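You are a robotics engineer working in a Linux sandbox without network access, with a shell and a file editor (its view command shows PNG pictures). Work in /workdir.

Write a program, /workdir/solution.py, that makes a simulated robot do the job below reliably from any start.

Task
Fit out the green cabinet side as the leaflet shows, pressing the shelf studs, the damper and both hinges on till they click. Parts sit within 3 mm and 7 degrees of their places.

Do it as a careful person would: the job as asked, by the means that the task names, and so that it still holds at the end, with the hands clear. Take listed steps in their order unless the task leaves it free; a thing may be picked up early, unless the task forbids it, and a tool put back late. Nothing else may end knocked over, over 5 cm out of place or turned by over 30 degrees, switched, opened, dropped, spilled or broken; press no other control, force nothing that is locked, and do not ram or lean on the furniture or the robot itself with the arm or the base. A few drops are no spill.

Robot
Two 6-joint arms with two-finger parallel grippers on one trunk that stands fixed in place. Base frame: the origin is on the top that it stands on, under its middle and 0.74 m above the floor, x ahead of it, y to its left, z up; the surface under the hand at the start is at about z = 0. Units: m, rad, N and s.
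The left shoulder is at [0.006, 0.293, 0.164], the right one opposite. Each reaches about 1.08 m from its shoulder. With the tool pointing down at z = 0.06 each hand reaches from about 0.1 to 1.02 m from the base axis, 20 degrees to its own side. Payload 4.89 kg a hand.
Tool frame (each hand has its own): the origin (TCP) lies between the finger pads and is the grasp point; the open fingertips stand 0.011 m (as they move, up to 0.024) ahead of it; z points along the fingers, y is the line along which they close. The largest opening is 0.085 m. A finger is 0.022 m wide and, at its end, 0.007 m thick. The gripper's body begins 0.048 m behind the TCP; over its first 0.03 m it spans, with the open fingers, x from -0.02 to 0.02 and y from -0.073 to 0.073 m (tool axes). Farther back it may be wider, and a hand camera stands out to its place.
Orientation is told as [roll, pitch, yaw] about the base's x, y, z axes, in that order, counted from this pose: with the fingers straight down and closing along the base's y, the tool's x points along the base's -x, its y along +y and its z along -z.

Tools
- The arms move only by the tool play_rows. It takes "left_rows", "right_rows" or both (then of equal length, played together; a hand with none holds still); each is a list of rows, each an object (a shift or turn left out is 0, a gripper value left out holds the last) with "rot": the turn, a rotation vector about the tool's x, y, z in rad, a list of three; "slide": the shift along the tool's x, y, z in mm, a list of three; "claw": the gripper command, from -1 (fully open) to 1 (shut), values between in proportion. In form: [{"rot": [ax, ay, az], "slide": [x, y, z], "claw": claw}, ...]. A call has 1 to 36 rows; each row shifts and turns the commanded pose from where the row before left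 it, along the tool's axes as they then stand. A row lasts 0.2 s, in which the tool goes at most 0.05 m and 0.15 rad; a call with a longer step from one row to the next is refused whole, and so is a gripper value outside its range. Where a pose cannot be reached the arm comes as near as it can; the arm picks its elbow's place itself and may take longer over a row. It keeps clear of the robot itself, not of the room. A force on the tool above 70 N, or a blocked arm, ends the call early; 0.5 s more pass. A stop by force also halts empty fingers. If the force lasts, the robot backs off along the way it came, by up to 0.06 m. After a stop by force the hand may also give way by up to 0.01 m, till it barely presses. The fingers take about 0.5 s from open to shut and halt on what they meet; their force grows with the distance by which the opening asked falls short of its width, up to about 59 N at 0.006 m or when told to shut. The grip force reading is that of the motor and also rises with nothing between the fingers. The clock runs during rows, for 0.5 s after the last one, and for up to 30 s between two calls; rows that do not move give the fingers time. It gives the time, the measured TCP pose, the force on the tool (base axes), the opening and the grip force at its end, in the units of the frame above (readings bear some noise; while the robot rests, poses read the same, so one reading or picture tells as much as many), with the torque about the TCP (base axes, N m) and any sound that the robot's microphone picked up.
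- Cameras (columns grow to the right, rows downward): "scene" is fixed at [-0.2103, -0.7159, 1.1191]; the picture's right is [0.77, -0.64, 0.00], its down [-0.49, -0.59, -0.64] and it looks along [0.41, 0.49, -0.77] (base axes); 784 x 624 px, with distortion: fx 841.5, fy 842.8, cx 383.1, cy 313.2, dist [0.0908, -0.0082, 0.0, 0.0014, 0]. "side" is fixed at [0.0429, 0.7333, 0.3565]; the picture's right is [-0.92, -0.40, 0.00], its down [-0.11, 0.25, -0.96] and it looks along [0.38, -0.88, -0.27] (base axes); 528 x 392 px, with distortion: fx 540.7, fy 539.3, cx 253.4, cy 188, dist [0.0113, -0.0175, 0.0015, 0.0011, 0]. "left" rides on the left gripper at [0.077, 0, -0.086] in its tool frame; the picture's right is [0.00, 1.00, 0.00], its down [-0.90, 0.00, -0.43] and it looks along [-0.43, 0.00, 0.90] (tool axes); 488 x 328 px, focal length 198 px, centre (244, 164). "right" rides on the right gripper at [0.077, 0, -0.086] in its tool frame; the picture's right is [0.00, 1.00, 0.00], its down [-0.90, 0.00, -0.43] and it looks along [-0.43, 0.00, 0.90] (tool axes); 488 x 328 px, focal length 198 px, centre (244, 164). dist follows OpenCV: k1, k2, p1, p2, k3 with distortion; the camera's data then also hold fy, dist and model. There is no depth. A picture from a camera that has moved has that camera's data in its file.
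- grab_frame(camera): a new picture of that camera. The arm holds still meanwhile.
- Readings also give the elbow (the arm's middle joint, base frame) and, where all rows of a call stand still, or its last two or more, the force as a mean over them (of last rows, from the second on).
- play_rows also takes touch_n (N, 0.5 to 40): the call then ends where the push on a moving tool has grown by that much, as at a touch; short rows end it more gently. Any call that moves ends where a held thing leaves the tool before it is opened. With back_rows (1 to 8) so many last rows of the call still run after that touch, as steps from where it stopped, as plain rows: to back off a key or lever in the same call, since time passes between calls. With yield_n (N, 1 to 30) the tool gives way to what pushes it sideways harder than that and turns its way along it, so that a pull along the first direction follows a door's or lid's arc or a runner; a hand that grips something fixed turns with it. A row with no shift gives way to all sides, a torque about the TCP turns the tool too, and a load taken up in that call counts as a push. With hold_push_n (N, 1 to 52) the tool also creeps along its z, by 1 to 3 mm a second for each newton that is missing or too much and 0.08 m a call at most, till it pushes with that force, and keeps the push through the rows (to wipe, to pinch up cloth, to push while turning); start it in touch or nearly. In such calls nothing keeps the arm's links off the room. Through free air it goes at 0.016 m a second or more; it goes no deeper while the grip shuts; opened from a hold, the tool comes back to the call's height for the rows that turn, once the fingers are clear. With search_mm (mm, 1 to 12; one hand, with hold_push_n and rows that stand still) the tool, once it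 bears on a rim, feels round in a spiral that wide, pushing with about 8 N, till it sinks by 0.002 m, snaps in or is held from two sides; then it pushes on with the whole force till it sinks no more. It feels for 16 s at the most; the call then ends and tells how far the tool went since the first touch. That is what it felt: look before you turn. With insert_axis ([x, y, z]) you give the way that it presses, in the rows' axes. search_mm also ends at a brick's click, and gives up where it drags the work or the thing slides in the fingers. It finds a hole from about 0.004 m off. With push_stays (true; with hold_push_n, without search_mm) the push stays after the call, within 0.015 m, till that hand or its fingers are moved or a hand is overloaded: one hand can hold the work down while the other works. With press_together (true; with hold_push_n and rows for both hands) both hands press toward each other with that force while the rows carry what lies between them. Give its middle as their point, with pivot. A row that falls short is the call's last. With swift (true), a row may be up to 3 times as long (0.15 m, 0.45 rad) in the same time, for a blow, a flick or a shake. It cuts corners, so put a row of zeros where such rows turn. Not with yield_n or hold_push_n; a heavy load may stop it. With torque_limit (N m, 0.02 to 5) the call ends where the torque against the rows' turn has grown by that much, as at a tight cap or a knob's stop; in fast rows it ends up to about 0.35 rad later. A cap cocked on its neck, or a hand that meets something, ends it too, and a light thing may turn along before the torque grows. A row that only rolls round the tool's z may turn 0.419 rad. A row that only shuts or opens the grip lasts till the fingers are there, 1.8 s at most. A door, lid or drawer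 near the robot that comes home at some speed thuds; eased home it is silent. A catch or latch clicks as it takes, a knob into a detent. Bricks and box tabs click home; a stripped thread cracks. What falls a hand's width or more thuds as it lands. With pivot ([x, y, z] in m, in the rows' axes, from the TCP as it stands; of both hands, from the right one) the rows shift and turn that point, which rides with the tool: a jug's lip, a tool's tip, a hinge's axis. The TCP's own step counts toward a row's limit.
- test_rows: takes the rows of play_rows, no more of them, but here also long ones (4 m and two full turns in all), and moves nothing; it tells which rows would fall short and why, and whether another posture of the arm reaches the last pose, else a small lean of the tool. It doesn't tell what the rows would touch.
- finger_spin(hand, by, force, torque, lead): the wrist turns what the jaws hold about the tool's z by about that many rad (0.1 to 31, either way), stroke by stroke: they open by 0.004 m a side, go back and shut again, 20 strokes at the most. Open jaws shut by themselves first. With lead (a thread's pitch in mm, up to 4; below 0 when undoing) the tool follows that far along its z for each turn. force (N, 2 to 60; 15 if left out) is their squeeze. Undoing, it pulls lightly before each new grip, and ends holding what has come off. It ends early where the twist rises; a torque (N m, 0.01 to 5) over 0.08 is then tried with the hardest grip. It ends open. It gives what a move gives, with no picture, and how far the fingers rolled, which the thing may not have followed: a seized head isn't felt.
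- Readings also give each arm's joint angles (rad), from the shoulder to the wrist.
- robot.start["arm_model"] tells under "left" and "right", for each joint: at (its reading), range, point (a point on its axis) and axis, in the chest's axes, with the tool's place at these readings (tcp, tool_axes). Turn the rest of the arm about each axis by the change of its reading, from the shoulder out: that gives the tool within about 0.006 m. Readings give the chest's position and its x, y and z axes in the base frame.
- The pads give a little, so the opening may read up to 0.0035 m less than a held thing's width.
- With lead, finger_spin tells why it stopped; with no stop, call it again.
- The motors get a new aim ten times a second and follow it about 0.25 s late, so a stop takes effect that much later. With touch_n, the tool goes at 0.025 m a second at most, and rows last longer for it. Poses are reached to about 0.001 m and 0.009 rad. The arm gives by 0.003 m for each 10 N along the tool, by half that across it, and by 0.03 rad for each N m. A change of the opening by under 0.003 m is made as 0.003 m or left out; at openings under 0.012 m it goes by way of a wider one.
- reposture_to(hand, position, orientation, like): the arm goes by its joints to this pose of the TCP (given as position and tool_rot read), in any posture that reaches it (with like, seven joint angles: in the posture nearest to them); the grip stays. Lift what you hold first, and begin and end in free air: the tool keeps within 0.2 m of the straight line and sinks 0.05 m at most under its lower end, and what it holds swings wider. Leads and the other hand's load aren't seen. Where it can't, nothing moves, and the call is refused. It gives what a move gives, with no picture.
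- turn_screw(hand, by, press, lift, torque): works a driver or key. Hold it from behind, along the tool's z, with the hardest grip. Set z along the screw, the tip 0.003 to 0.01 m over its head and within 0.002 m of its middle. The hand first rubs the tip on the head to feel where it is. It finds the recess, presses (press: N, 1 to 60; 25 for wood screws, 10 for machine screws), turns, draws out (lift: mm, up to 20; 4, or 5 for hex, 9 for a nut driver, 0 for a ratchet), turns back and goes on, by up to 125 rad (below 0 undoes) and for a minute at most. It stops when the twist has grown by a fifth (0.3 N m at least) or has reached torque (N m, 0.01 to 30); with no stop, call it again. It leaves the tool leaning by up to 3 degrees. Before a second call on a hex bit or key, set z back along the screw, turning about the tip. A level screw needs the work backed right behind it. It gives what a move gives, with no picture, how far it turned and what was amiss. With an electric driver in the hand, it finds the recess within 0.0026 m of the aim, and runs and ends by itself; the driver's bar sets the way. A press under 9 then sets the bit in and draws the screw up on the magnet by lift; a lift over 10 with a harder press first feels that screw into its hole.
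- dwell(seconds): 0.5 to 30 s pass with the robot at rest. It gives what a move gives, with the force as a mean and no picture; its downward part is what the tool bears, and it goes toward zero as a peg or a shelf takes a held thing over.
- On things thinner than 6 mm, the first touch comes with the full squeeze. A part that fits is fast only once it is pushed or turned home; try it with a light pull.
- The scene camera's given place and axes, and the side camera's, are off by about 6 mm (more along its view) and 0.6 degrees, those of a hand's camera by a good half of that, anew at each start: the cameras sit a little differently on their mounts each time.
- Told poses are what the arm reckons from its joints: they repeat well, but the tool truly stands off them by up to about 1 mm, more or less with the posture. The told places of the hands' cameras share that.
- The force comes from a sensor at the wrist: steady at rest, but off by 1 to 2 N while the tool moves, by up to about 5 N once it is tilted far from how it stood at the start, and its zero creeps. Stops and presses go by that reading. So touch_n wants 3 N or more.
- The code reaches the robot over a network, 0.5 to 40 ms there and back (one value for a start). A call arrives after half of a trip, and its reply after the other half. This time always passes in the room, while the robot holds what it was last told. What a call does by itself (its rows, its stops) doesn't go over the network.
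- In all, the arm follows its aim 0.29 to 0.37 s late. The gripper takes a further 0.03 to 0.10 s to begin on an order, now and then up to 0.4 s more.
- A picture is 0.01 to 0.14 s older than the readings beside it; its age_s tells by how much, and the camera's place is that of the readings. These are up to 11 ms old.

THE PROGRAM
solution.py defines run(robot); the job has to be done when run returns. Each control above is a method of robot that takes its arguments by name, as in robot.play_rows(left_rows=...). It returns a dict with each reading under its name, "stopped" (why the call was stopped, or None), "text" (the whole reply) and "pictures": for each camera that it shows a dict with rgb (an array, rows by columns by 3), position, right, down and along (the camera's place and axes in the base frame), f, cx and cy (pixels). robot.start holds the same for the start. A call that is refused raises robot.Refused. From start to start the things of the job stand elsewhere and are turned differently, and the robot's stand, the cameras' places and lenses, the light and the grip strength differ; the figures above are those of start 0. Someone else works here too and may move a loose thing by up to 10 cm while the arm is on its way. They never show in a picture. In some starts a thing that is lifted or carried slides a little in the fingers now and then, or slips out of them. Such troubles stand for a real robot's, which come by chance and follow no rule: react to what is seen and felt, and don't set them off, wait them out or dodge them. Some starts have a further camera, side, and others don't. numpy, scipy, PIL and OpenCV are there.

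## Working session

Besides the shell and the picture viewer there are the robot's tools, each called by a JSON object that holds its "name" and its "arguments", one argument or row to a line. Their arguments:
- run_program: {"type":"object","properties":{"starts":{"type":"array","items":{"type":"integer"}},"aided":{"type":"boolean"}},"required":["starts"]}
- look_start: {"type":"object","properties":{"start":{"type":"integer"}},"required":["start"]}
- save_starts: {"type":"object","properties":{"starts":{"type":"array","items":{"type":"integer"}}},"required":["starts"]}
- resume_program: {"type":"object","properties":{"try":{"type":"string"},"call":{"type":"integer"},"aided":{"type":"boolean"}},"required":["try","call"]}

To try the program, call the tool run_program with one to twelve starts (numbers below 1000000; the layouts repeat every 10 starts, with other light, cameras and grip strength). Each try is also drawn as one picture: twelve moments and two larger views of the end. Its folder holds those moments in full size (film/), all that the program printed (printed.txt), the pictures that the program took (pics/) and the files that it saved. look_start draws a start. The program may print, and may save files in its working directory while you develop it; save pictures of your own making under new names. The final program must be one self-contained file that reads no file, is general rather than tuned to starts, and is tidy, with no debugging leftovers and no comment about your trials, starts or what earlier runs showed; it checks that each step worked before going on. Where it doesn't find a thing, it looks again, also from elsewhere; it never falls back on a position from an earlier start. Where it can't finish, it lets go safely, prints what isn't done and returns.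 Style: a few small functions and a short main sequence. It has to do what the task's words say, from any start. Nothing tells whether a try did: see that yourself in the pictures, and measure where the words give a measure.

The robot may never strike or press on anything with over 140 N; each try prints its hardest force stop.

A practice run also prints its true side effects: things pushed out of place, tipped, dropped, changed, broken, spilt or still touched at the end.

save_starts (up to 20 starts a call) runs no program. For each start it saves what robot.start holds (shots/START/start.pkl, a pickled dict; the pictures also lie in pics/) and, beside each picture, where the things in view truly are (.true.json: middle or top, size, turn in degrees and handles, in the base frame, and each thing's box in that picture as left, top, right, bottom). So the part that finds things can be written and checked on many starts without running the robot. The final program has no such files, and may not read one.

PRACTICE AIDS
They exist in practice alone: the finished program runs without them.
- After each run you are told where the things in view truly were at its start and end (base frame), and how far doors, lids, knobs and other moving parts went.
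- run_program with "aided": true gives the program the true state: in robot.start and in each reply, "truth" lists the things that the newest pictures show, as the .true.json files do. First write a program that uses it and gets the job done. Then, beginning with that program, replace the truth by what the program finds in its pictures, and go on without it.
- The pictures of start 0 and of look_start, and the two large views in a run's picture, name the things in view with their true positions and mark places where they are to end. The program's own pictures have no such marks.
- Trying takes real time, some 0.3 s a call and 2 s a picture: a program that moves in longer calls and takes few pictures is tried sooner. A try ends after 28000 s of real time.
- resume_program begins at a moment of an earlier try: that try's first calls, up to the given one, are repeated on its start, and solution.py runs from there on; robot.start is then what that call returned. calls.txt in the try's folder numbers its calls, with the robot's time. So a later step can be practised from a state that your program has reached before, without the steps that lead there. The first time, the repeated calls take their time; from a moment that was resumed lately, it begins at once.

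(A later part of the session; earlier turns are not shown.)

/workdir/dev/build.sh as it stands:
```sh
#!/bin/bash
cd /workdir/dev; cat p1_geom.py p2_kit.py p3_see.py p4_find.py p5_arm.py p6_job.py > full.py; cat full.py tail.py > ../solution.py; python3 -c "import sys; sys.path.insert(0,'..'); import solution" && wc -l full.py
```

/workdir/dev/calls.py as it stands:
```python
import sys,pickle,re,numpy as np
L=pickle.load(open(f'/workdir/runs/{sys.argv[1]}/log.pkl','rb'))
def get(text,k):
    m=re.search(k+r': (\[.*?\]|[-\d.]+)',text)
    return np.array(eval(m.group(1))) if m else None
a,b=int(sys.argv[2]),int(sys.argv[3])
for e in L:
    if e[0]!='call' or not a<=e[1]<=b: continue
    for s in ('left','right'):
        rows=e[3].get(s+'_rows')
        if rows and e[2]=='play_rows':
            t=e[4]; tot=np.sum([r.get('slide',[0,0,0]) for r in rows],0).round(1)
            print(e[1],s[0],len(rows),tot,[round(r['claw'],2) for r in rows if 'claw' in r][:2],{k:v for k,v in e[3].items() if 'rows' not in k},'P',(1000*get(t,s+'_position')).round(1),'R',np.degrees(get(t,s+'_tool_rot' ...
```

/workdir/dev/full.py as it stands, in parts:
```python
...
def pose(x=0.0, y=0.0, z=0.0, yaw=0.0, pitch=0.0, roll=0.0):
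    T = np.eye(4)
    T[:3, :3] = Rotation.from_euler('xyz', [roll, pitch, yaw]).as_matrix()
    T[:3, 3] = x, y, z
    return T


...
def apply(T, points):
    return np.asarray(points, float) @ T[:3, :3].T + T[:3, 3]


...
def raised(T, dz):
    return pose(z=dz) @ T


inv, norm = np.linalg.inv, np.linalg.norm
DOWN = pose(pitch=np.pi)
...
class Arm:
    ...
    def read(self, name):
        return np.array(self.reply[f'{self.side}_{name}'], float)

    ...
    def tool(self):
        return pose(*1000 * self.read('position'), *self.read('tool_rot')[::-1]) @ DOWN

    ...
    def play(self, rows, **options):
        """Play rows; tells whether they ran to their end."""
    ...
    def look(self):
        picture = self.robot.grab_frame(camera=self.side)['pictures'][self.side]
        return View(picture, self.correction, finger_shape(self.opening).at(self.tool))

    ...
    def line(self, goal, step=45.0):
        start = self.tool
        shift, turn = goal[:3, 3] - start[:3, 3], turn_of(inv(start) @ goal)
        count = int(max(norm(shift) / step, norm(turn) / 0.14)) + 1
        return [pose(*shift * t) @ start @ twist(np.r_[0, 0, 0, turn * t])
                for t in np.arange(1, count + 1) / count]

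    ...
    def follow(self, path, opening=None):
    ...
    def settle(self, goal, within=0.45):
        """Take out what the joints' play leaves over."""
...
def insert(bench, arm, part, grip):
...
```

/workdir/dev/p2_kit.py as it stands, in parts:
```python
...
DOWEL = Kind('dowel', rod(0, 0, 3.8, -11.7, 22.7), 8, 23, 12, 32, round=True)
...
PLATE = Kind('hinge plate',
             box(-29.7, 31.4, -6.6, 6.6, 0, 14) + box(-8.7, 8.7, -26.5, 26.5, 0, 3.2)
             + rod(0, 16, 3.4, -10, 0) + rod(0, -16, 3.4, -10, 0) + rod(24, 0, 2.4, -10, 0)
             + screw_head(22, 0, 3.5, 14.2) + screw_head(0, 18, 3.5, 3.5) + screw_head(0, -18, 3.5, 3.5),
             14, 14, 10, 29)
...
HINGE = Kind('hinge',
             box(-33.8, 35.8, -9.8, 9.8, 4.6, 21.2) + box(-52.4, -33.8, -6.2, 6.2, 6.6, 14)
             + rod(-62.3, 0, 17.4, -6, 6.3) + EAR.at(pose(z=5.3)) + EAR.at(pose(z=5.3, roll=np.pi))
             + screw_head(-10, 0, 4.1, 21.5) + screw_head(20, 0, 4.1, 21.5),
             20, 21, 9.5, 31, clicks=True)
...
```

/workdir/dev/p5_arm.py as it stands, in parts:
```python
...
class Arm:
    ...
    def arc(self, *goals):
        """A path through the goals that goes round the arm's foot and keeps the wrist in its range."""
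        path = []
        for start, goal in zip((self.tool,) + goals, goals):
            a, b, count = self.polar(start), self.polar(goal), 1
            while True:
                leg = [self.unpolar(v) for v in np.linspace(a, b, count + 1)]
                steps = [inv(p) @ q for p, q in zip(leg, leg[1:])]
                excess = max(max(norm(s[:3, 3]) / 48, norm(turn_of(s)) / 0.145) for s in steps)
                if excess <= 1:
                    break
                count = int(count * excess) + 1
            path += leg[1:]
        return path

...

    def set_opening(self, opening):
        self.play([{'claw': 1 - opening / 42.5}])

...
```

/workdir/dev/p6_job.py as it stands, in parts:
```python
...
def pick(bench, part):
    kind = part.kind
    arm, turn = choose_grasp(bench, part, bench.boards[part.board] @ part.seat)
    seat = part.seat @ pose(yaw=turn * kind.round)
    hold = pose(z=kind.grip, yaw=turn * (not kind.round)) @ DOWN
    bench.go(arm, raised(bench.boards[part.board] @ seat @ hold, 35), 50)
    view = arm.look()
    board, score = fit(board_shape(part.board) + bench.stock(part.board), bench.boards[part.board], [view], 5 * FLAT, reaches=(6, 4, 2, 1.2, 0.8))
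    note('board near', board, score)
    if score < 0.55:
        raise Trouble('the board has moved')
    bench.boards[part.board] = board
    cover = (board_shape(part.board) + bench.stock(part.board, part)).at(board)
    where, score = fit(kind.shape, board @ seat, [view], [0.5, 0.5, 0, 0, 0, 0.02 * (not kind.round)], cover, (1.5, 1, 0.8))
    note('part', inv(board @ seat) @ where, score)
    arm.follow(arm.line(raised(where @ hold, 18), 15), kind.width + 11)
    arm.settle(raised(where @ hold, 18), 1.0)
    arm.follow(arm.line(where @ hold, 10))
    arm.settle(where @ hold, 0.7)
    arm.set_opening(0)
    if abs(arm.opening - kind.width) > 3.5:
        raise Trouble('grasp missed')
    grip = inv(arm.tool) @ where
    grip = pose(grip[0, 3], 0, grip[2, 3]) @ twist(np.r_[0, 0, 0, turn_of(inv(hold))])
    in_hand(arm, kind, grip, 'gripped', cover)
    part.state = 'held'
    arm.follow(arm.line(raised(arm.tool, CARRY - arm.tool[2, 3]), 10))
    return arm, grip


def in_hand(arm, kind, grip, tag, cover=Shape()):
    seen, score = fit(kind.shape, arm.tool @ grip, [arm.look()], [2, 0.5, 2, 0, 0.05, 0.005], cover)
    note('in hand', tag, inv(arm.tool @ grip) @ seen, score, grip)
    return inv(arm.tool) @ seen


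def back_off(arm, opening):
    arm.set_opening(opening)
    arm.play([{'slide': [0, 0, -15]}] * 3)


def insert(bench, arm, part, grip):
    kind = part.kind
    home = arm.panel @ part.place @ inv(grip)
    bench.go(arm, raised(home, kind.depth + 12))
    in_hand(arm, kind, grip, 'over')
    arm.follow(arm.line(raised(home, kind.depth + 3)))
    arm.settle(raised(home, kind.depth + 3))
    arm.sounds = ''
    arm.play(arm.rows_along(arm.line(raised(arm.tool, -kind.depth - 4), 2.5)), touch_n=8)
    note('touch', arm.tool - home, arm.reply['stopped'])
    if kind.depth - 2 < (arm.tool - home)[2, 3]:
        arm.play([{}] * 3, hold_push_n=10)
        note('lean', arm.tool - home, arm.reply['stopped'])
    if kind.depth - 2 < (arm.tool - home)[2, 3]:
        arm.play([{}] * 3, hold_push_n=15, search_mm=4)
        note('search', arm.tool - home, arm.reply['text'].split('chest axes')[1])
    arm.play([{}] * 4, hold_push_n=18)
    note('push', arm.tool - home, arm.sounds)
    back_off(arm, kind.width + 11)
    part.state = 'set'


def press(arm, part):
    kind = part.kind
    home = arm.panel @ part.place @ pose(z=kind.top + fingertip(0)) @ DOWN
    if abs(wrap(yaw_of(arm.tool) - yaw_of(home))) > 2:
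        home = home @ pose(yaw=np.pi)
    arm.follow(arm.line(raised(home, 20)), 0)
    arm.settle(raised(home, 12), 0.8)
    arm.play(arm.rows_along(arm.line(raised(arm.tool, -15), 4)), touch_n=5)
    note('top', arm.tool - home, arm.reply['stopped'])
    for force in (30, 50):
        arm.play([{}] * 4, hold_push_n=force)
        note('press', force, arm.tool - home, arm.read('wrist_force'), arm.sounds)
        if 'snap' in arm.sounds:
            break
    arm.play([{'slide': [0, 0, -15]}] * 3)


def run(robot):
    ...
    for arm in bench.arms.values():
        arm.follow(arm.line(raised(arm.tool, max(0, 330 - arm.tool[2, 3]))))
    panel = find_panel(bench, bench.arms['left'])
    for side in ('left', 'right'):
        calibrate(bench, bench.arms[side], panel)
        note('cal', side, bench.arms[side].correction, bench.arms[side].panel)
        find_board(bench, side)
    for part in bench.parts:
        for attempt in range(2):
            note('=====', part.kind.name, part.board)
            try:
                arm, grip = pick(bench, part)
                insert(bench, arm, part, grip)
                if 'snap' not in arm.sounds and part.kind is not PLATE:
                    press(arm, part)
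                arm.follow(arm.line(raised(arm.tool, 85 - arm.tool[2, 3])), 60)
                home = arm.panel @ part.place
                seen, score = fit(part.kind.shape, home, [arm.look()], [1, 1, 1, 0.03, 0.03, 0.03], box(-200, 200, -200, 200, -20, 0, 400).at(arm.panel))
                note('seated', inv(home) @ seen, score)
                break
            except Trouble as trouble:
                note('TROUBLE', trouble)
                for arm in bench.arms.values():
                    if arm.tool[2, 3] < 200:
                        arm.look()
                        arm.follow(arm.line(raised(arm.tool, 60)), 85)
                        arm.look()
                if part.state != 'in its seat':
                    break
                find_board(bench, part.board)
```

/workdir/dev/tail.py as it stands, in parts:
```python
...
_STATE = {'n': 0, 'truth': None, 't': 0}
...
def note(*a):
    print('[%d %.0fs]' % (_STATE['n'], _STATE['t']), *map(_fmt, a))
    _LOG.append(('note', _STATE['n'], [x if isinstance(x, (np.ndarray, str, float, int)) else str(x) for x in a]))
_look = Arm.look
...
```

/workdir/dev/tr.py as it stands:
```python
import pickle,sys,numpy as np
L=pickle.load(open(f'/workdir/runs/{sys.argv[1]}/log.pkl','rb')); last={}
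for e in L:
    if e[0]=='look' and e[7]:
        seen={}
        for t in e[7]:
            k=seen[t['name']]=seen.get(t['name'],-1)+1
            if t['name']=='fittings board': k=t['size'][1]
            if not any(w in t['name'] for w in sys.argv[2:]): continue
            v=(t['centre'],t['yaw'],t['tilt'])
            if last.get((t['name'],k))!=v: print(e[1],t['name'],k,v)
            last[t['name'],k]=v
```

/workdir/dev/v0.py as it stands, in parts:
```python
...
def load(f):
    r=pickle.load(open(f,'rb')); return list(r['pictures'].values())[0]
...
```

View /workdir/view/a.png

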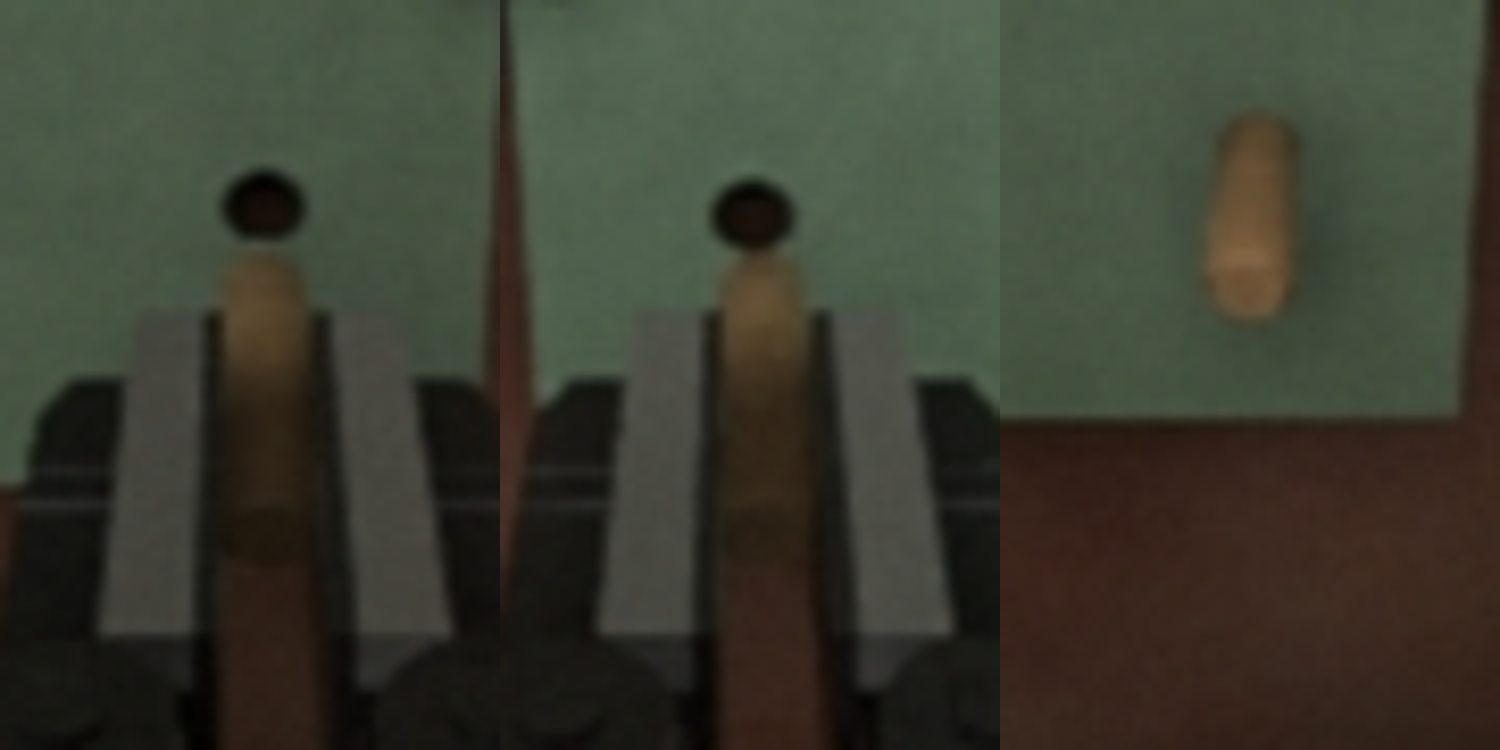

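```bash
cd /workdir; cat > dev/x1.py <<'E'

def run(robot):
    arm = Arm(robot, 'left')
    top = pose(407.2, 68.1, 66) @ DOWN
    def st(tag): note('  ', tag, arm.tool[:3, 3], np.degrees(arm.read('tool_rot')), arm.read('wrist_force'), arm.read('moment'), arm.reply['stopped'])
    def again():
        arm.follow(arm.line(raised(top, 10), 3)); arm.settle(top); st('over')
        arm.play([{'slide': [0, 0, 2]}] * 3)
    try:
        again()
        for f in (10, 18, 24):
            arm.play([{}] * 8, hold_push_n=f, yield_n=1); st(f'yield {f}')
    except Trouble as t: note(t)
    try:
        again()
        for f in (10, 18, 24):
            arm.play([{}] * 5, hold_push_n=f, insert_axis=[0.17, 0.07, 1]); st(f'axis {f}')
    except Trouble as t: note(t)
    again()
    for f in (10, 10, 18, 18, 24, 24):
        side = arm.tool[:3, :3].T @ arm.read('wrist_force') * [1, 1, 0] / 3.5
        arm.play([{'slide': side.tolist()}] + [{}] * 4, hold_push_n=f); st(f'null {f}')
    again()
    arm.play([{}] * 3, hold_push_n=24, search_mm=3); st('search')
    arm.look()
E
cat dev/full.py dev/x1.py dev/tail.py > solution.py
```

```text
(no output)
```

{"name": "resume_program", "arguments": {
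  "try": "008_start1",
  "call": 44,
  "aided": true
}}

```text
start 1: the program ran to its end; ended at 122 s after 34 calls; force stops 0; side effects: side dowel is still touched; picture: runs/010_start1/film.png
truly, at the start (base frame, m): hinge plate middle [0.225, 0.229, 0.018], turned -83.0 degrees; beech dowel middle [0.301, 0.223, 0.022], turned -83.0 degrees; hinge plate middle [0.174, -0.339, 0.018], turned -86.0 degrees; beech dowel middle [0.248, -0.318, 0.022], turned -86.0 degrees; cabinet hinge middle [0.243, 0.312, 0.03], turned -83.0 degrees; shelf stud middle [0.296, 0.264, 0.019], turned -83.0 degrees; cabinet hinge middle [0.209, -0.417, 0.03], turned -86.0 degrees; shelf stud middle [0.251, -0.36, 0.019], turned -86.0 degrees; door damper middle [0.297, -0.335, 0.02], turned -86.0 degrees; leaflet middle [0.628, -0.017, 0.133], turned -84.0 degrees; screw box middle [0.68, -0.64, 0.024], turned -73.0 degrees
truly, at the end (base frame, m): hinge plate middle [0.225, 0.229, 0.018], turned -83.0 degrees; beech dowel middle [0.409, 0.068, 0.028], turned -79.0 degrees; hinge plate middle [0.174, -0.339, 0.018], turned -86.0 degrees; beech dowel middle [0.248, -0.318, 0.022], turned -86.0 degrees; cabinet hinge middle [0.243, 0.312, 0.03], turned -83.0 degrees; shelf stud middle [0.296, 0.264, 0.019], turned -83.0 degrees; cabinet hinge middle [0.209, -0.417, 0.03], turned -86.0 degrees; shelf stud middle [0.251, -0.36, 0.019], turned -86.0 degrees; door damper middle [0.297, -0.335, 0.02], turned -86.0 degrees; leaflet middle [0.628, -0.017, 0.133], turned -84.0 degrees; fittings board middle [0.252, 0.267, 0.018], turned -83.0 degrees; fittings board middle [0.24, -0.369, 0.018], turned -86.0 degrees; screw box middle [0.68, -0.64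, 0.024], turned -73.0 degrees
[4 66s]    over [406.9, 67.9, 66.0] [0.29, -0.11, 0.0] [0.1, 0.2, -0.2] [-0.02, 0.02, -0.01] None
[6 69s]    yield 10 [406.6, 67.9, 57.9] [0.23, -0.29, 0.0] [0.6, -0.1, 9.6] [0.04, -0.02, 0.01] None
[7 71s]    yield 18 [406.8, 67.5, 55.4] [0.17, -0.11, 0.0] [1.3, 0.2, 16.6] [0.12, -0.08, 0.0] None
[8 73s]    yield 24 [406.9, 67.6, 50.2] [0.0, 0.0, 0.0] [0.4, 1.6, 22.2] [0.06, -0.05, 0.0] None
[13 80s]    over [407.5, 68.3, 67.3] [0.17, -0.29, 0.0] [-1.7, 1.0, 8.5] [0.02, 0.09, 0.01] None
[15 83s]    axis 10 [408.0, 67.4, 67.1] [0.23, -0.29, -0.11] [-2.0, 1.0, 8.8] [0.04, 0.01, 0.0] None
[16 84s]    axis 18 [408.0, 67.3, 67.1] [0.11, -0.52, -0.11] [-2.5, 1.5, 18.6] [0.09, 0.0, 0.0] None
[17 86s]    axis 24 [408.8, 67.2, 66.8] [0.11, -0.8, 0.0] [-2.1, 2.3, 25.3] [0.06, -0.08, 0.0] None
[20 90s]    over [406.9, 68.4, 66.3] [-0.11, 0.11, 0.0] [-4.1, 1.5, 3.6] [0.05, 0.12, -0.01] None
[22 92s]    null 10 [407.4, 67.9, 62.1] [-0.11, -0.29, -0.11] [0.0, -0.2, 10.1] [-0.03, -0.02, 0.0] None
[23 94s]    null 10 [407.4, 67.9, 62.1] [-0.11, -0.29, -0.11] [0.0, -0.3, 10.0] [-0.02, -0.02, -0.01] None
[24 96s]    null 18 [407.3, 68.0, 59.3] [0.0, -0.23, -0.11] [-1.9, 0.7, 17.4] [0.1, 0.05, 0.0] None
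[25 97s]    null 18 [407.1, 68.1, 59.1] [-0.11, -0.52, -0.11] [1.1, 0.0, 16.6] [0.03, -0.02, 0.01] None
[26 99s]    null 24 [407.7, 68.1, 56.9] [-0.29, -0.52, -0.11] [-1.3, -1.2, 21.6] [0.0, 0.0, 0.02] None
[27 100s]    null 24 [407.6, 67.9, 56.7] [-0.06, -0.57, -0.11] [-1.2, 0.8, 23.6] [0.07, 0.01, 0.01] None
[31 106s]    over [407.1, 68.5, 66.1] [0.11, 0.4, -0.11] [-0.6, -0.9, 0.6] [0.03, 0.03, -0.01] None
[33 122s]    search [409.3, 66.8, 57.8] [1.78, -0.29, -0.4] [-0.4, -0.3, 0.9] [-0.04, -0.13, -0.01] stopped in row 3 (left hand): it sank and bears again, or is held from two sides; the commanded pose is now the measured one
real 56 cpu 1
```

```bash
cd /workdir; python3 dev/tr.py 008_start1 "cabinet hinge"; python3 dev/calls.py 008_start1 236 252; python3 - <<'E'
import pickle
L=pickle.load(open('/workdir/runs/008_start1/log.pkl','rb'))
for e in L:
    if e[0]=='look' and e[1]==242: print([t for t in e[7] if 'hinge' in t['name']])
from PIL import Image
ims=[Image.open(f'/workdir/runs/008_start1/pics/{n}_left.png').crop((144,128,344,328)).resize((600,600),Image.BICUBIC) for n in ('277','280')]
o=Image.new('RGB',(1200,600))
for i,m in enumerate(ims): o.paste(m,(600*i,0))
o.save('/workdir/view/a.png')
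E
```

```text
5 cabinet hinge 0 ([0.243, 0.312, 0.03], -83.0, 0)
5 cabinet hinge 1 ([0.209, -0.417, 0.03], -86.0, 0)
194 cabinet hinge 0 ([0.243, 0.313, 0.03], -83.0, 0)
214 cabinet hinge 0 ([0.265, 0.025, 0.048], -90.0, 0)
228 cabinet hinge 0 ([0.265, 0.025, 0.026], -90.0, 0)
239 cabinet hinge 1 ([0.209, -0.416, 0.03], -86.0, 0)
242 cabinet hinge 1 ([0.266, -0.183, 0.039], -90.0, 22)
260 cabinet hinge 1 ([0.265, -0.185, 0.026], -90.0, 0)
236 l 2 [ 0.1 -0.9  0.5] [] {} P [ 231.2 -415.    70.6] R [   0.     0.2 -177. ] F [-0.8 -0.1  0.3] M [ 0.02 -0.12 -0.01] w 30.8 0.2 
237 l 3 [-0.5 -0.4 17.6] [] {} P [ 230.4 -414.8   52.8] R [-1.000e-01 -3.000e-01 -1.765e+02] F [-0.6  0.1  0.2] M [-0.02 -0.09  0.  ] w 30.8 0.1 
238 l 1 [0 0 0] [1.0] {} P [ 230.4 -414.8   52.9] R [-1.000e-01 -3.000e-01 -1.765e+02] F [-0.6  0.   0.5] M [-0.01 -0.08  0.  ] w 19.9 52.0 
240 l 6 [ -0.3  -0.1 -47.1] [] {} P [ 230.6 -414.8  100. ] R [-1.000e-01 -3.000e-01 -1.765e+02] F [-0.3 -0.1 -0.9] M [ 0.01 -0.05 -0.02] w 19.9 51.8 
241 l 8 [  62.9 -228.1   29.7] [] {} P [ 284.8 -183.7   71.4] R [ 0.000e+00 -1.000e-01  1.798e+02] F [-0.9  0.9  2. ] M [-0.02  0.04 -0.03] w 19.9 51.2 
243 l 2 [ 1.2  0.5 10.1] [] {} P [ 284.9 -184.5   60.7] R [  0.   -0.4 179.8] F [-6.1  0.2  1.1] M [-0.01  0.13  0.03] w 19.9 51.2 
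244 l 2 [ 0.8 -0.2 -0.4] [] {} P [ 285.  -184.4   60.7] R [ 1.000e-01 -5.000e-01  1.798e+02] F [-7.1 -0.2  1. ] M [-0.04  0.17  0.06] w 19.9 52.0 
245 l 2 [ 0.7 -0.1 -0.4] [] {} P [ 284.9 -185.    61.6] R [-1.000e-01 -1.000e-01  1.794e+02] F [-9.1  0.1  0.2] M [-0.04  0.29  0.06] w 19.9 52.0 
246 l 2 [ 0.8 -0.6  0.2] [] {} P [ 284.8 -184.8   61.7] R [0.000e+00 1.000e-01 1.796e+02] F [-10.3  -1.8   0.7] M [-0.11  0.29  0.12] w 19.9 51.7 
247 l 2 [ 0.8 -0.4  0.3] [] {} P [ 285.  -184.6   61.8] R [ 2.000e-01 -1.000e-01  1.797e+02] F [-12.9  -3.6   1. ] M [-0.17  0.41  0.19] w 19.9 51.7 
248 l 6 [ 0.  -0.1 13.5] [] {'touch_n': 8} P [ 285.3 -184.6   60. ] R [  0.2  -0.4 179.7] F [-1.3 -0.2 -0.6] M [ 0.   -0.08  0.  ] w 19.9 52.0 stopped in row 3 (left hand): the force on the tool changed by as much as was asked; the commanded pose now li
249 l 3 [0 0 0] [] {'hold_push_n': 10} P [ 285.7 -184.7   57.3] R [  0.2  -1.2 179.6] F [0.1 1.  7.6] M [ 0.03  0.48 -0.05] w 19.9 51.6 
250 l 3 [0 0 0] [] {'hold_push_n': 15, 'search_mm': 4} P [ 286.6 -186.1   54.8] R [  -0.5   -0.4 -179.4] F [-0.7  0.6  1.5] M [-0.07 -0.01 -0.01] w 19.9 52.1 stopped in row 3 (left hand): it sank and bears again, or is held from two sides; the commanded pose is now th
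251 l 4 [0 0 0] [] {'hold_push_n': 18} P [ 286.9 -186.    53.6] R [  -0.4   -1.  -179.4] F [-2.8  4.8 16.7] M [-0.03  0.39 -0.02] w 19.9 51.8 
252 l 1 [0 0 0] [0.27] {} P [ 287.  -185.9   54.5] R [  -0.4   -1.  -179.4] F [-0.7  0.3  0.1] M [-0.04 -0.11 -0.03] w 30.8 0.1 
[{'name': 'hinge plate', 'centre': [0.288, 0.025, 0.02], 'size': [0.054, 0.062, 0.024], 'yaw': -90.0, 'tilt': 0, 'foot_top_z': [0.008, 0.032]}, {'name': 'hinge plate', 'centre': [0.288, -0.185, 0.02], 'size': [0.054, 0.062, 0.024], 'yaw': -90.0, 'tilt': 0, 'foot_top_z': [0.008, 0.032]}, {'name': 'cabinet hinge', 'centre': [0.265, 0.025, 0.026], 'size': [0.064, 0.116, 0.027], 'yaw': -90.0, 'tilt': 0, 'foot_top_z': [0.012, 0.039]}, {'name': 'cabinet hinge', 'centre': [0.266, -0.183, 0.039], 'size': [0.064, 0.116, 0.027], 'yaw': -90.0, 'tilt': 22, 'foot_top_z': [0.005, 0.073]}]
```

View /workdir/view/a.png

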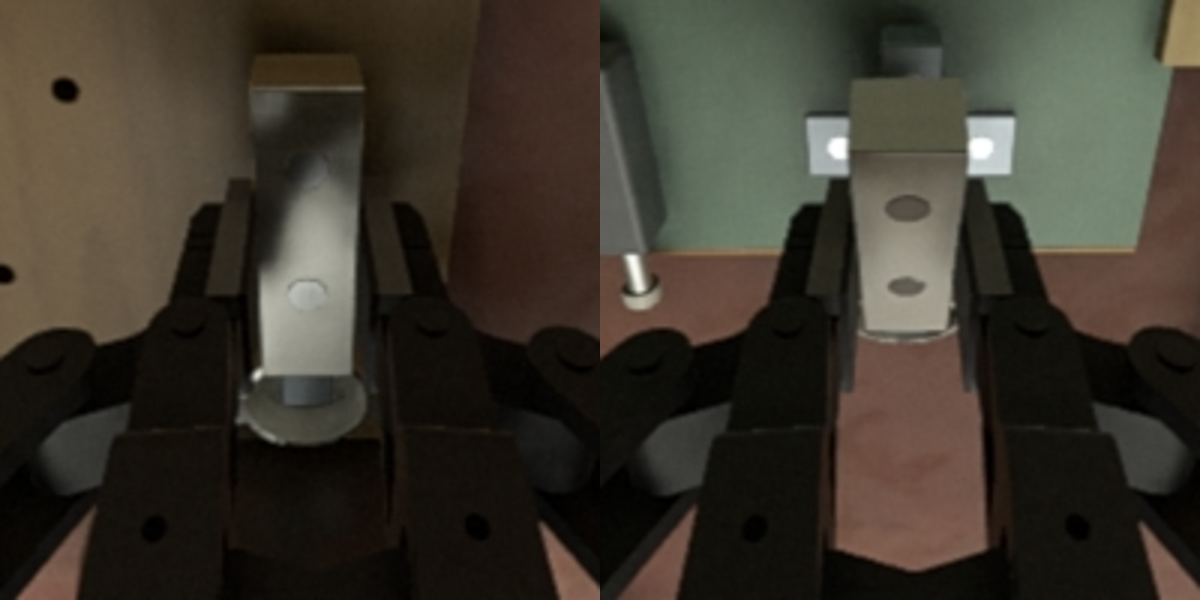

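```bash
cd /workdir; python3 - <<'E'
import re
p='dev/p5_arm.py'; s=open(p).read()
s=s.replace('''        """A path through the goals that goes round the arm's foot and keeps the wrist in its range."""
''','''        """A path through the goals that goes round the arm's foot and keeps the wrist in its range.

        It swings out no farther than it must, as the leaflet stands right behind the panel.
        """
''')
s=s.replace('''                steps = [inv(p) @ q for p, q in zip(leg, leg[1:])]
''','''                for T, limit in zip(leg, np.linspace(start[0, 3], goal[0, 3], count + 1)):
                    T[0, 3] = min(T[0, 3], max(limit, self.foot[0] + 320))
                steps = [inv(p) @ q for p, q in zip(leg, leg[1:])]
''')
s=s.replace('''    def set_opening(self''','''    def push(self, force, rows=6):
        """Push along the fingers, giving way sideways."""
        self.play([{}] * rows, hold_push_n=force, yield_n=1)

    def set_opening(self''')
open(p,'w').write(s)
p='dev/p6_job.py'; s=open(p).read()
a=s.index("    if kind.depth - 2 < (arm.tool - home)[2, 3]:\n        arm.play([{}] * 3, hold_push_n=10)")
b=s.index("    back_off(arm, kind.width + 11)")
s=s[:a]+'''    arm.push(10)
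    note('lean', arm.tool - home, arm.reply['stopped'])
    if kind.depth - 1 < (arm.tool - home)[2, 3]:
        arm.play([{}] * 3, hold_push_n=12, search_mm=5)
        note('search', arm.tool - home, arm.reply['stopped'])
    for force in (18, 24):
        if (arm.tool - home)[2, 3] > 1.7 or kind is DOWEL:
            arm.push(force)
            note('push', force, arm.tool - home, arm.read('wrist_force'), arm.sounds)
'''+s[b:]
s=s.replace("        arm.play([{}] * 4, hold_push_n=force)\n        note('press', force, arm.tool - home,","        arm.push(force)\n        note('press', force, arm.tool - home, arm.tool,")
s=s.replace("    return arm, grip\n","    in_hand(arm, kind, grip, 'lifted')\n    return arm, grip\n")
s=s.replace('''                        arm.follow(arm.line(raised(arm.tool, 60)), 85)
                        arm.look()
''','''                        arm.follow(arm.line(raised(arm.tool, 60)), 85)
                        arm.look()
                        arm.follow(arm.line(raised(arm.tool, 80)), 85)
                        arm.look()
''')
s=s.replace("        for attempt in range(2):\n","        if part.kind is HINGE and any(p.kind is PLATE and p.state != 'set' for p in bench.parts): continue\n        for attempt in range(2):\n")
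open(p,'w').write(s)
p='dev/tail.py'; s=open(p).read()
s=s.replace("    print('[%d %.0fs]' % (_STATE['n'], _STATE['t']), *map(_fmt, a))\n","    print('[%d %.0fs]' % (_STATE['n'], _STATE['t']), *map(_fmt, a), file=open('notes.txt', 'a'))\n    if a[0] == 'TROUBLE': print(_STATE['n'], *map(_fmt, a))\n")
open(p,'w').write(s)
E
dev/build.sh
```

```text
729 full.py
```

{"name": "run_program", "arguments": {
  "starts": [2,3,4,6,7,8,9,10],
  "aided": true
}}

```text
start 2: the program ran to its end; ended at 339 s after 254 calls; force stops 0; side effects: none; picture: runs/011_start2/film.png
truly, at the start (base frame, m): hinge plate middle [0.169, 0.192, 0.018], turned -91.0 degrees; beech dowel middle [0.243, 0.175, 0.022], turned -91.0 degrees; hinge plate middle [0.262, -0.388, 0.018], turned -87.0 degrees; beech dowel middle [0.336, -0.368, 0.022], turned -87.0 degrees; cabinet hinge middle [0.2, 0.272, 0.03], turned -91.0 degrees; shelf stud middle [0.244, 0.217, 0.019], turned -91.0 degrees; cabinet hinge middle [0.294, -0.466, 0.03], turned -87.0 degrees; shelf stud middle [0.338, -0.41, 0.019], turned -87.0 degrees; door damper middle [0.384, -0.386, 0.02], turned -87.0 degrees; leaflet middle [0.631, -0.115, 0.133], turned -80.0 degrees; fittings board middle [0.202, 0.226, 0.018], turned -91.0 degrees
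truly, at the end (base frame, m): hinge plate middle [0.288, 0.025, 0.02], turned -90.0 degrees; beech dowel middle [0.406, 0.068, 0.024], turned -89.0 degrees; hinge plate middle [0.288, -0.185, 0.02], turned -90.0 degrees; beech dowel middle [0.407, -0.228, 0.024], turned -60.0 degrees; cabinet hinge middle [0.265, 0.025, 0.026], turned -90.0 degrees; shelf stud middle [0.295, -0.028, 0.021], turned -90.0 degrees; cabinet hinge middle [0.265, -0.185, 0.026], turned -91.0 degrees; shelf stud middle [0.407, -0.028, 0.021], turned -105.0 degrees; door damper middle [0.279, -0.11, 0.022], turned -90.0 degrees; fittings board middle [0.326, -0.419, 0.018], turned -87.0 degrees; leaflet middle [0.631, -0.115, 0.133], turned -80.0 degrees; fittings board middle [0.202, 0.226, 0.018], turned -91.0 degrees
real 269 cpu 5

start 3: the program ran to its end; ended at 337 s after 250 calls; force stops 0; side effects: none; picture: runs/011_start3/film.png
truly, at the start (base frame, m): hinge plate middle [0.169, 0.199, 0.018], turned -85.0 degrees; beech dowel middle [0.245, 0.189, 0.022], turned -85.0 degrees; hinge plate middle [0.278, -0.332, 0.018], turned -87.0 degrees; beech dowel middle [0.351, -0.312, 0.022], turned -87.0 degrees; cabinet hinge middle [0.191, 0.281, 0.03], turned -85.0 degrees; shelf stud middle [0.242, 0.231, 0.019], turned -85.0 degrees; cabinet hinge middle [0.311, -0.41, 0.03], turned -87.0 degrees; shelf stud middle [0.354, -0.354, 0.019], turned -87.0 degrees; door damper middle [0.4, -0.329, 0.02], turned -87.0 degrees; leaflet middle [0.652, -0.17, 0.133], turned -99.0 degrees; screw box middle [0.68, -0.64, 0.024], turned -73.0 degrees; fittings board middle [0.342, -0.362, 0.018], turned -87.0 degrees
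truly, at the end (base frame, m): hinge plate middle [0.288, 0.025, 0.02], turned -90.0 degrees; beech dowel middle [0.407, 0.068, 0.024], turned -90.0 degrees; hinge plate middle [0.288, -0.185, 0.02], turned -90.0 degrees; beech dowel middle [0.406, -0.228, 0.023], turned -60.0 degrees; cabinet hinge middle [0.265, 0.025, 0.026], turned -90.0 degrees; shelf stud middle [0.295, -0.028, 0.021], turned -92.0 degrees; cabinet hinge middle [0.312, -0.279, 0.027], turned -101.0 degrees; shelf stud middle [0.407, -0.028, 0.021], turned -105.0 degrees; door damper middle [0.278, -0.11, 0.022], turned -90.0 degrees; fittings board middle [0.342, -0.362, 0.018], turned -87.0 degrees; leaflet middle [0.652, -0.17, 0.133], turned -99.0 degrees
245 TROUBLE the right arm was stopped: stopped in row 6 (right hand): the held thing left the tool; the commanded pose is now the measured one
real 260 cpu 5

start 4: the program ran to its end; ended at 352 s after 256 calls; force stops 0; side effects: none; picture: runs/011_start4/film.png
truly, at the start (base frame, m): hinge plate middle [0.36, 0.228, 0.018], turned -61.0 degrees; beech dowel middle [0.433, 0.25, 0.022], turned -61.0 degrees; hinge plate middle [0.267, -0.366, 0.018], turned -74.0 degrees; beech dowel middle [0.334, -0.33, 0.022], turned -74.0 degrees; cabinet hinge middle [0.347, 0.312, 0.03], turned -61.0 degrees; shelf stud middle [0.413, 0.287, 0.019], turned -61.0 degrees; cabinet hinge middle [0.317, -0.435, 0.03], turned -74.0 degrees; shelf stud middle [0.346, -0.37, 0.019], turned -74.0 degrees; door damper middle [0.386, -0.336, 0.02], turned -74.0 degrees; leaflet middle [0.633, -0.016, 0.133], turned -81.0 degrees; fittings board middle [0.337, -0.381, 0.018], turned -74.0 degrees; screw box middle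 [0.68, -0.64, 0.024], turned -73.0 degrees
truly, at the end (base frame, m): hinge plate middle [0.288, 0.025, 0.02], turned -90.0 degrees; beech dowel middle [0.407, 0.068, 0.023], turned -89.0 degrees; hinge plate middle [0.288, -0.185, 0.02], turned -90.0 degrees; beech dowel middle [0.407, -0.228, 0.023], turned -59.0 degrees; cabinet hinge middle [0.265, 0.025, 0.026], turned -90.0 degrees; shelf stud middle [0.295, -0.028, 0.021], turned -90.0 degrees; cabinet hinge middle [0.265, -0.185, 0.026], turned -90.0 degrees; shelf stud middle [0.407, -0.028, 0.021], turned -105.0 degrees; door damper middle [0.279, -0.11, 0.022], turned -90.0 degrees; fittings board middle [0.337, -0.381, 0.018], turned -74.0 degrees; leaflet middle [0.633, -0.016, 0.133], turned -81.0 degrees; fittings board middle [0.371, 0.274, 0.018], turned -61.0 degrees
real 280 cpu 5

start 6: the program ran to its end; ended at 336 s after 252 calls; force stops 0; side effects: none; picture: runs/011_start6/film.png
truly, at the start (base frame, m): hinge plate middle [0.116, 0.192, 0.018], turned -112.0 degrees; beech dowel middle [0.18, 0.15, 0.022], turned -112.0 degrees; hinge plate middle [0.301, -0.357, 0.018], turned -71.0 degrees; beech dowel middle [0.366, -0.317, 0.022], turned -71.0 degrees; cabinet hinge middle [0.172, 0.256, 0.03], turned -112.0 degrees; shelf stud middle [0.195, 0.189, 0.019], turned -112.0 degrees; cabinet hinge middle [0.355, -0.422, 0.03], turned -71.0 degrees; shelf stud middle [0.38, -0.356, 0.019], turned -71.0 degrees; door damper middle [0.418, -0.32, 0.02], turned -71.0 degrees; leaflet middle [0.639, -0.098, 0.133], turned -97.0 degrees; screw box middle [0.68, -0.64, 0.024], turned -73.0 degrees; fittings board middle [0.371, -0.368, 0.018], turned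 -71.0 degrees
truly, at the end (base frame, m): hinge plate middle [0.288, 0.025, 0.02], turned -90.0 degrees; beech dowel middle [0.407, 0.068, 0.024], turned -90.0 degrees; hinge plate middle [0.288, -0.185, 0.02], turned -90.0 degrees; beech dowel middle [0.406, -0.228, 0.024], turned -60.0 degrees; cabinet hinge middle [0.265, 0.025, 0.026], turned -90.0 degrees; shelf stud middle [0.295, -0.028, 0.021], turned -90.0 degrees; cabinet hinge middle [0.265, -0.185, 0.026], turned -90.0 degrees; shelf stud middle [0.407, -0.028, 0.021], turned -105.0 degrees; door damper middle [0.279, -0.11, 0.022], turned -90.0 degrees; fittings board middle [0.371, -0.368, 0.018], turned -71.0 degrees; leaflet middle [0.639, -0.098, 0.133], turned -97.0 degrees; fittings board middle [0.157, 0.21, 0.018], turned -112.0 degrees
real 269 cpu 5

start 7: the program ran to its end; ended at 353 s after 253 calls; force stops 0; side effects: none; picture: runs/011_start7/film.png
truly, at the start (base frame, m): hinge plate middle [0.181, 0.226, 0.018], turned -107.0 degrees; beech dowel middle [0.248, 0.189, 0.022], turned -107.0 degrees; hinge plate middle [0.265, -0.356, 0.018], turned -92.0 degrees; beech dowel middle [0.34, -0.342, 0.022], turned -92.0 degrees; cabinet hinge middle [0.232, 0.295, 0.03], turned -107.0 degrees; shelf stud middle [0.26, 0.229, 0.019], turned -107.0 degrees; cabinet hinge middle [0.292, -0.437, 0.03], turned -92.0 degrees; shelf stud middle [0.339, -0.384, 0.019], turned -92.0 degrees; door damper middle [0.387, -0.363, 0.02], turned -92.0 degrees; leaflet middle [0.636, -0.125, 0.133], turned -95.0 degrees; screw box middle [0.68, -0.64, 0.024], turned -73.0 degrees; fittings board middle [0.327, -0.392, 0.018], turned -92.0 degrees
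truly, at the end (base frame, m): hinge plate middle [0.288, 0.025, 0.02], turned -90.0 degrees; beech dowel middle [0.407, 0.068, 0.024], turned -90.0 degrees; hinge plate middle [0.288, -0.185, 0.02], turned -90.0 degrees; beech dowel middle [0.407, -0.228, 0.024], turned -60.0 degrees; cabinet hinge middle [0.265, 0.025, 0.026], turned -90.0 degrees; shelf stud middle [0.295, -0.028, 0.021], turned -90.0 degrees; cabinet hinge middle [0.265, -0.185, 0.026], turned -90.0 degrees; shelf stud middle [0.407, -0.028, 0.021], turned -105.0 degrees; door damper middle [0.279, -0.11, 0.022], turned -90.0 degrees; fittings board middle [0.327, -0.391, 0.018], turned -92.0 degrees; leaflet middle [0.636, -0.125, 0.133], turned -95.0 degrees; fittings board middle [0.221, 0.25, 0.018], turned -107.0 degrees
real 275 cpu 5

start 8: the program ran to its end; ended at 312 s after 249 calls; force stops 0; side effects: none; picture: runs/011_start8/film.png
truly, at the start (base frame, m): hinge plate middle [0.211, 0.233, 0.018], turned -90.0 degrees; beech dowel middle [0.286, 0.217, 0.022], turned -90.0 degrees; hinge plate middle [0.309, -0.402, 0.018], turned -86.0 degrees; beech dowel middle [0.383, -0.381, 0.022], turned -86.0 degrees; cabinet hinge middle [0.24, 0.313, 0.03], turned -90.0 degrees; shelf stud middle [0.286, 0.259, 0.019], turned -90.0 degrees; cabinet hinge middle [0.344, -0.48, 0.03], turned -86.0 degrees; shelf stud middle [0.386, -0.423, 0.019], turned -86.0 degrees; door damper middle [0.432, -0.398, 0.02], turned -86.0 degrees; leaflet middle [0.629, -0.068, 0.133], turned -71.0 degrees; fittings board middle [0.374, -0.431, 0.018], turned -86.0 degrees; screw box middle [0.68, -0.64, 0.024], turned -73.0 degrees
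truly, at the end (base frame, m): hinge plate middle [0.288, 0.025, 0.02], turned -90.0 degrees; beech dowel middle [0.407, 0.068, 0.024], turned -91.0 degrees; hinge plate middle [0.288, -0.185, 0.02], turned -90.0 degrees; beech dowel middle [0.407, -0.228, 0.024], turned -60.0 degrees; cabinet hinge middle [0.243, 0.312, 0.03], turned -90.0 degrees; shelf stud middle [0.295, -0.028, 0.021], turned -90.0 degrees; cabinet hinge middle [0.265, -0.185, 0.026], turned -90.0 degrees; shelf stud middle [0.407, -0.028, 0.021], turned -105.0 degrees; door damper middle [0.279, -0.11, 0.022], turned -90.0 degrees; fittings board middle [0.374, -0.431, 0.018], turned -86.0 degrees; leaflet middle [0.629, -0.068, 0.133], turned -71.0 degrees
218 TROUBLE the right arm was stopped: stopped in row 6 (right hand): the held thing left the tool; the commanded pose is now the measured one
real 245 cpu 5

start 9: the program ran to its end; ended at 348 s after 257 calls; force stops 0; side effects: none; picture: runs/011_start9/film.png
truly, at the start (base frame, m): hinge plate middle [0.368, 0.245, 0.018], turned -110.0 degrees; beech dowel middle [0.433, 0.204, 0.022], turned -110.0 degrees; hinge plate middle [0.259, -0.38, 0.018], turned -65.0 degrees; beech dowel middle [0.321, -0.334, 0.022], turned -66.0 degrees; cabinet hinge middle [0.423, 0.31, 0.03], turned -110.0 degrees; shelf stud middle [0.447, 0.244, 0.019], turned -110.0 degrees; cabinet hinge middle [0.319, -0.44, 0.03], turned -65.0 degrees; shelf stud middle [0.338, -0.372, 0.019], turned -66.0 degrees; door damper middle [0.372, -0.332, 0.02], turned -65.0 degrees; screw box middle [0.68, -0.64, 0.024], turned -73.0 degrees; leaflet middle [0.643, -0.19, 0.133], turned -93.0 degrees; fittings board middle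 [0.33, -0.385, 0.018], turned -66.0 degrees; fittings board middle [0.41, 0.266, 0.018], turned -110.0 degrees
truly, at the end (base frame, m): hinge plate middle [0.288, 0.025, 0.02], turned -90.0 degrees; beech dowel middle [0.407, 0.068, 0.024], turned -90.0 degrees; hinge plate middle [0.288, -0.185, 0.02], turned -90.0 degrees; beech dowel middle [0.407, -0.228, 0.023], turned -57.0 degrees; cabinet hinge middle [0.265, 0.025, 0.026], turned -90.0 degrees; shelf stud middle [0.295, -0.028, 0.021], turned -111.0 degrees; cabinet hinge middle [0.265, -0.185, 0.026], turned -90.0 degrees; shelf stud middle [0.407, -0.028, 0.021], turned -105.0 degrees; door damper middle [0.279, -0.11, 0.022], turned -90.0 degrees; fittings board middle [0.33, -0.385, 0.018], turned -66.0 degrees; leaflet middle [0.643, -0.19, 0.133], turned -93.0 degrees
real 274 cpu 5

start 10: the program ran to its end; ended at 324 s after 255 calls; force stops 0; side effects: none; picture: runs/011_start10/film.png
truly, at the start (base frame, m): hinge plate middle [0.357, 0.182, 0.018], turned -62.0 degrees; beech dowel middle [0.431, 0.203, 0.022], turned -62.0 degrees; hinge plate middle [0.344, -0.398, 0.018], turned -84.0 degrees; beech dowel middle [0.417, -0.373, 0.022], turned -84.0 degrees; cabinet hinge middle [0.345, 0.266, 0.03], turned -62.0 degrees; shelf stud middle [0.411, 0.24, 0.019], turned -62.0 degrees; cabinet hinge middle [0.382, -0.474, 0.03], turned -84.0 degrees; shelf stud middle [0.421, -0.415, 0.019], turned -84.0 degrees; door damper middle [0.466, -0.388, 0.02], turned -84.0 degrees; leaflet middle [0.659, -0.049, 0.133], turned -92.0 degrees; fittings board middle [0.41, -0.425, 0.018], turned -84.0 degrees; screw box middle [0.68, -0.64, 0.024], turned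 -73.0 degrees; fittings board middle [0.369, 0.227, 0.018], turned -62.0 degrees
truly, at the end (base frame, m): hinge plate middle [0.288, 0.025, 0.02], turned -90.0 degrees; beech dowel middle [0.406, 0.068, 0.023], turned -91.0 degrees; hinge plate middle [0.288, -0.185, 0.02], turned -90.0 degrees; beech dowel middle [0.406, -0.228, 0.024], turned -59.0 degrees; cabinet hinge middle [0.265, 0.025, 0.026], turned -90.0 degrees; shelf stud middle [0.295, -0.028, 0.021], turned -89.0 degrees; cabinet hinge middle [0.265, -0.185, 0.026], turned -90.0 degrees; shelf stud middle [0.407, -0.028, 0.021], turned -105.0 degrees; door damper middle [0.278, -0.11, 0.022], turned -90.0 degrees; fittings board middle [0.41, -0.424, 0.018], turned -84.0 degrees; leaflet middle [0.659, -0.049, 0.133], turned -92.0 degrees; fittings board middle [0.369, 0.227, 0.018], turned -62.0 degrees
real 258 cpu 5
```

```bash
cd /workdir; for s in 2 3 4 6 7 8 9 10; do echo -n "$s snaps: "; grep -c "heard snap" runs/011_start$s/notes.txt; grep heard runs/011_start$s/notes.txt | grep -v "heard snap$"; done; echo; grep -B8 -A3 TROUBLE runs/011_start3/notes.txt | cut -c1-130; python3 dev/calls.py 011_start3 240 247;  grep -B6 -A1 TROUBLE runs/011_start8/notes.txt | cut -c1-130; python3 dev/calls.py 011_start8 215 220
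cat > dev/ih.py <<'E'
import sys,pickle,glob,numpy as np
sys.path.insert(0,'/workdir/dev')
from full import *
for d in sorted(glob.glob('/workdir/runs/'+sys.argv[1])):
    L=pickle.load(open(d+'/log.pkl','rb')); out=[]
    for i,e in enumerate(L):
        if e[0]=='note' and e[2][0]=='=====': name=e[2][1]+' '+e[2][2][0]
        if e[0]=='note' and isinstance(e[2][0],str) and e[2][0]=='in hand':
            lk=L[i-1]; T=lk[3]; tr=[t for t in lk[7] if t['name'] not in('fittings board','leaflet')]
            t=min(tr,key=lambda t:norm(1000*np.array(t['centre'])-apply(T,[0,0,20]))+100*(not t['name'].endswith(name[:-2])))
            p=apply(inv(T),1000*np.array(t['centre']))
            if e[2][1]=='gripped': p0=p
            elif norm(p-p0)>1.6 or t['tilt']>1: print(d[-7:],lk[1],name,e[2][1],(p-p0).round(1),'tilt',t['tilt'],'score %.2f'%e[2][3])
E
python3 dev/ih.py '011*'
```

```text
2 snaps: 5
3 snaps: 4
4 snaps: 5
6 snaps: 5
7 snaps: 5
8 snaps: 4
9 snaps: 5
10 snaps: 5

[233 321s] press 30 [-0.2, -1.0, 0.2] [286.8, 24.7, 63.1] r[0.2, 179.9, 0.5] [1.0, -1.3, 27.1] snap
[236 323s] seated [0.4, 0.1, 0.3] r[-0.0, -0.2, -0.0] 0.79
[236 323s] ===== hinge right
[236 323s] grasp (0.00 47.68 9) right 0.00
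[238 327s] board near [342.5, -361.7, 0.0] r[0.0, 0.0, 3.3] 0.83
[238 327s] part [-0.1, -0.0, 0.0] r[0.0, 0.0, 0.0] 0.81
[242 331s] in hand gripped [-0.1, 0.5, -0.1] r[0.0, 0.2, 0.1] 0.73 [0.5, 0.0, 30.6] r[-0.0, -180.0, -0.0]
[244 333s] in hand lifted [-0.3, 0.6, 0.0] r[0.0, 0.1, 0.1] 0.74 [0.5, 0.0, 30.6] r[-0.0, -180.0, -0.0]
[245 334s] TROUBLE the right arm was stopped: stopped in row 6 (right hand): the held thing left the tool; the commanded pose is n
240 r 3 [-0.3 -0.4 18. ] [] {} P [ 333.7 -408.4   52.5] R [-0.4  0.1  3.2] F [0.5 0.3 0. ] M [-0.03  0.07  0.03] w 31.7 0.1 
241 r 1 [0 0 0] [1.0] {} P [ 333.7 -408.4   52.6] R [-0.4  0.   3.2] F [0.  0.5 0.8] M [-0.02  0.1   0.02] w 20.0 48.7 
243 r 6 [  0.   -0.3 -47.4] [] {} P [ 333.7 -408.8  100.2] R [-0.4  0.   3.2] F [ 0.8  0.5 -1.5] M [-0.07  0.1  -0.01] w 20.0 49.1 
245 r 8 [ 39.1 224.9  29. ] [] {} P [ 294.2 -196.6  100.8] R [ 0.1 -0.1  0.4] F [ 0.1 -0.2 -0.3] M [0.03 0.   0.  ] w 0.0 39.4 stopped in row 6 (right hand): the held thing left the tool; the commanded pose is now the measured one
247 r 3 [ -0.1   0.1 -60. ] [-1.0] {} P [ 294.  -196.1  161.2] R [ 0.3 -0.1  0.3] F [ 0.5  0.1 -0.4] M [-0.02  0.07  0.  ] w 84.8 0.0 
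[211 268s] seated [-0.1, 0.3, -0.5] r[-0.2, -0.8, -0.2] 0.75
[211 268s] ===== hinge left
[211 268s] grasp (50.00 63.39 9) right 0.00
[213 271s] board near [243.2, 267.9, 0.0] r[0.0, 0.0, 0.1] 0.75
[213 271s] part [-0.1, -0.1, 0.0] r[0.0, 0.0, -0.1] 0.74
[217 275s] in hand gripped [-0.1, 0.4, -0.0] r[0.0, -0.3, 0.1] 0.69 [-0.0, 0.0, 30.8] r[-0.0, -180.0, -0.0]
[218 276s] TROUBLE the right arm was stopped: stopped in row 6 (right hand): the held thing left the tool; the commanded pose is n
[223 278s] ===== hinge right
215 r 3 [-0.2 -0.2 17.6] [] {} P [262.  313.8  52.7] R [ 0.  -0.1 -0.1] F [-0.1  0.1  0.8] M [-0.02 -0.03  0.02] w 30.8 0.1 
216 r 1 [0 0 0] [1.0] {} P [262.  313.8  52.8] R [ 0.  -0.1 -0.1] F [0.5 0.  0.8] M [ 0.01 -0.01  0.02] w 20.0 53.3 
218 r 6 [ -0.1   0.  -47.2] [] {} P [262.4 313.5  99.4] R [ 0.  -0.1 -0.1] F [-0.3 -0.3  0.4] M [ 0.03 -0.04  0.01] w 0.0 43.4 stopped in row 6 (right hand): the held thing left the tool; the commanded pose is now the measured one
220 r 3 [ -0.1   0.  -60. ] [-1.0] {} P [262.4 313.6 159.5] R [ 0.1 -0.2 -0.1] F [ 0.   0.1 -0.3] M [-0.02 -0.01  0.01] w 84.8 0.0 
start10 125 shelf stud l over [-0.1  0.3  0.2] tilt 2 score 0.82
_start6 231 hinge r over [-0.   0.5  3.8] tilt 4 score 0.66
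```

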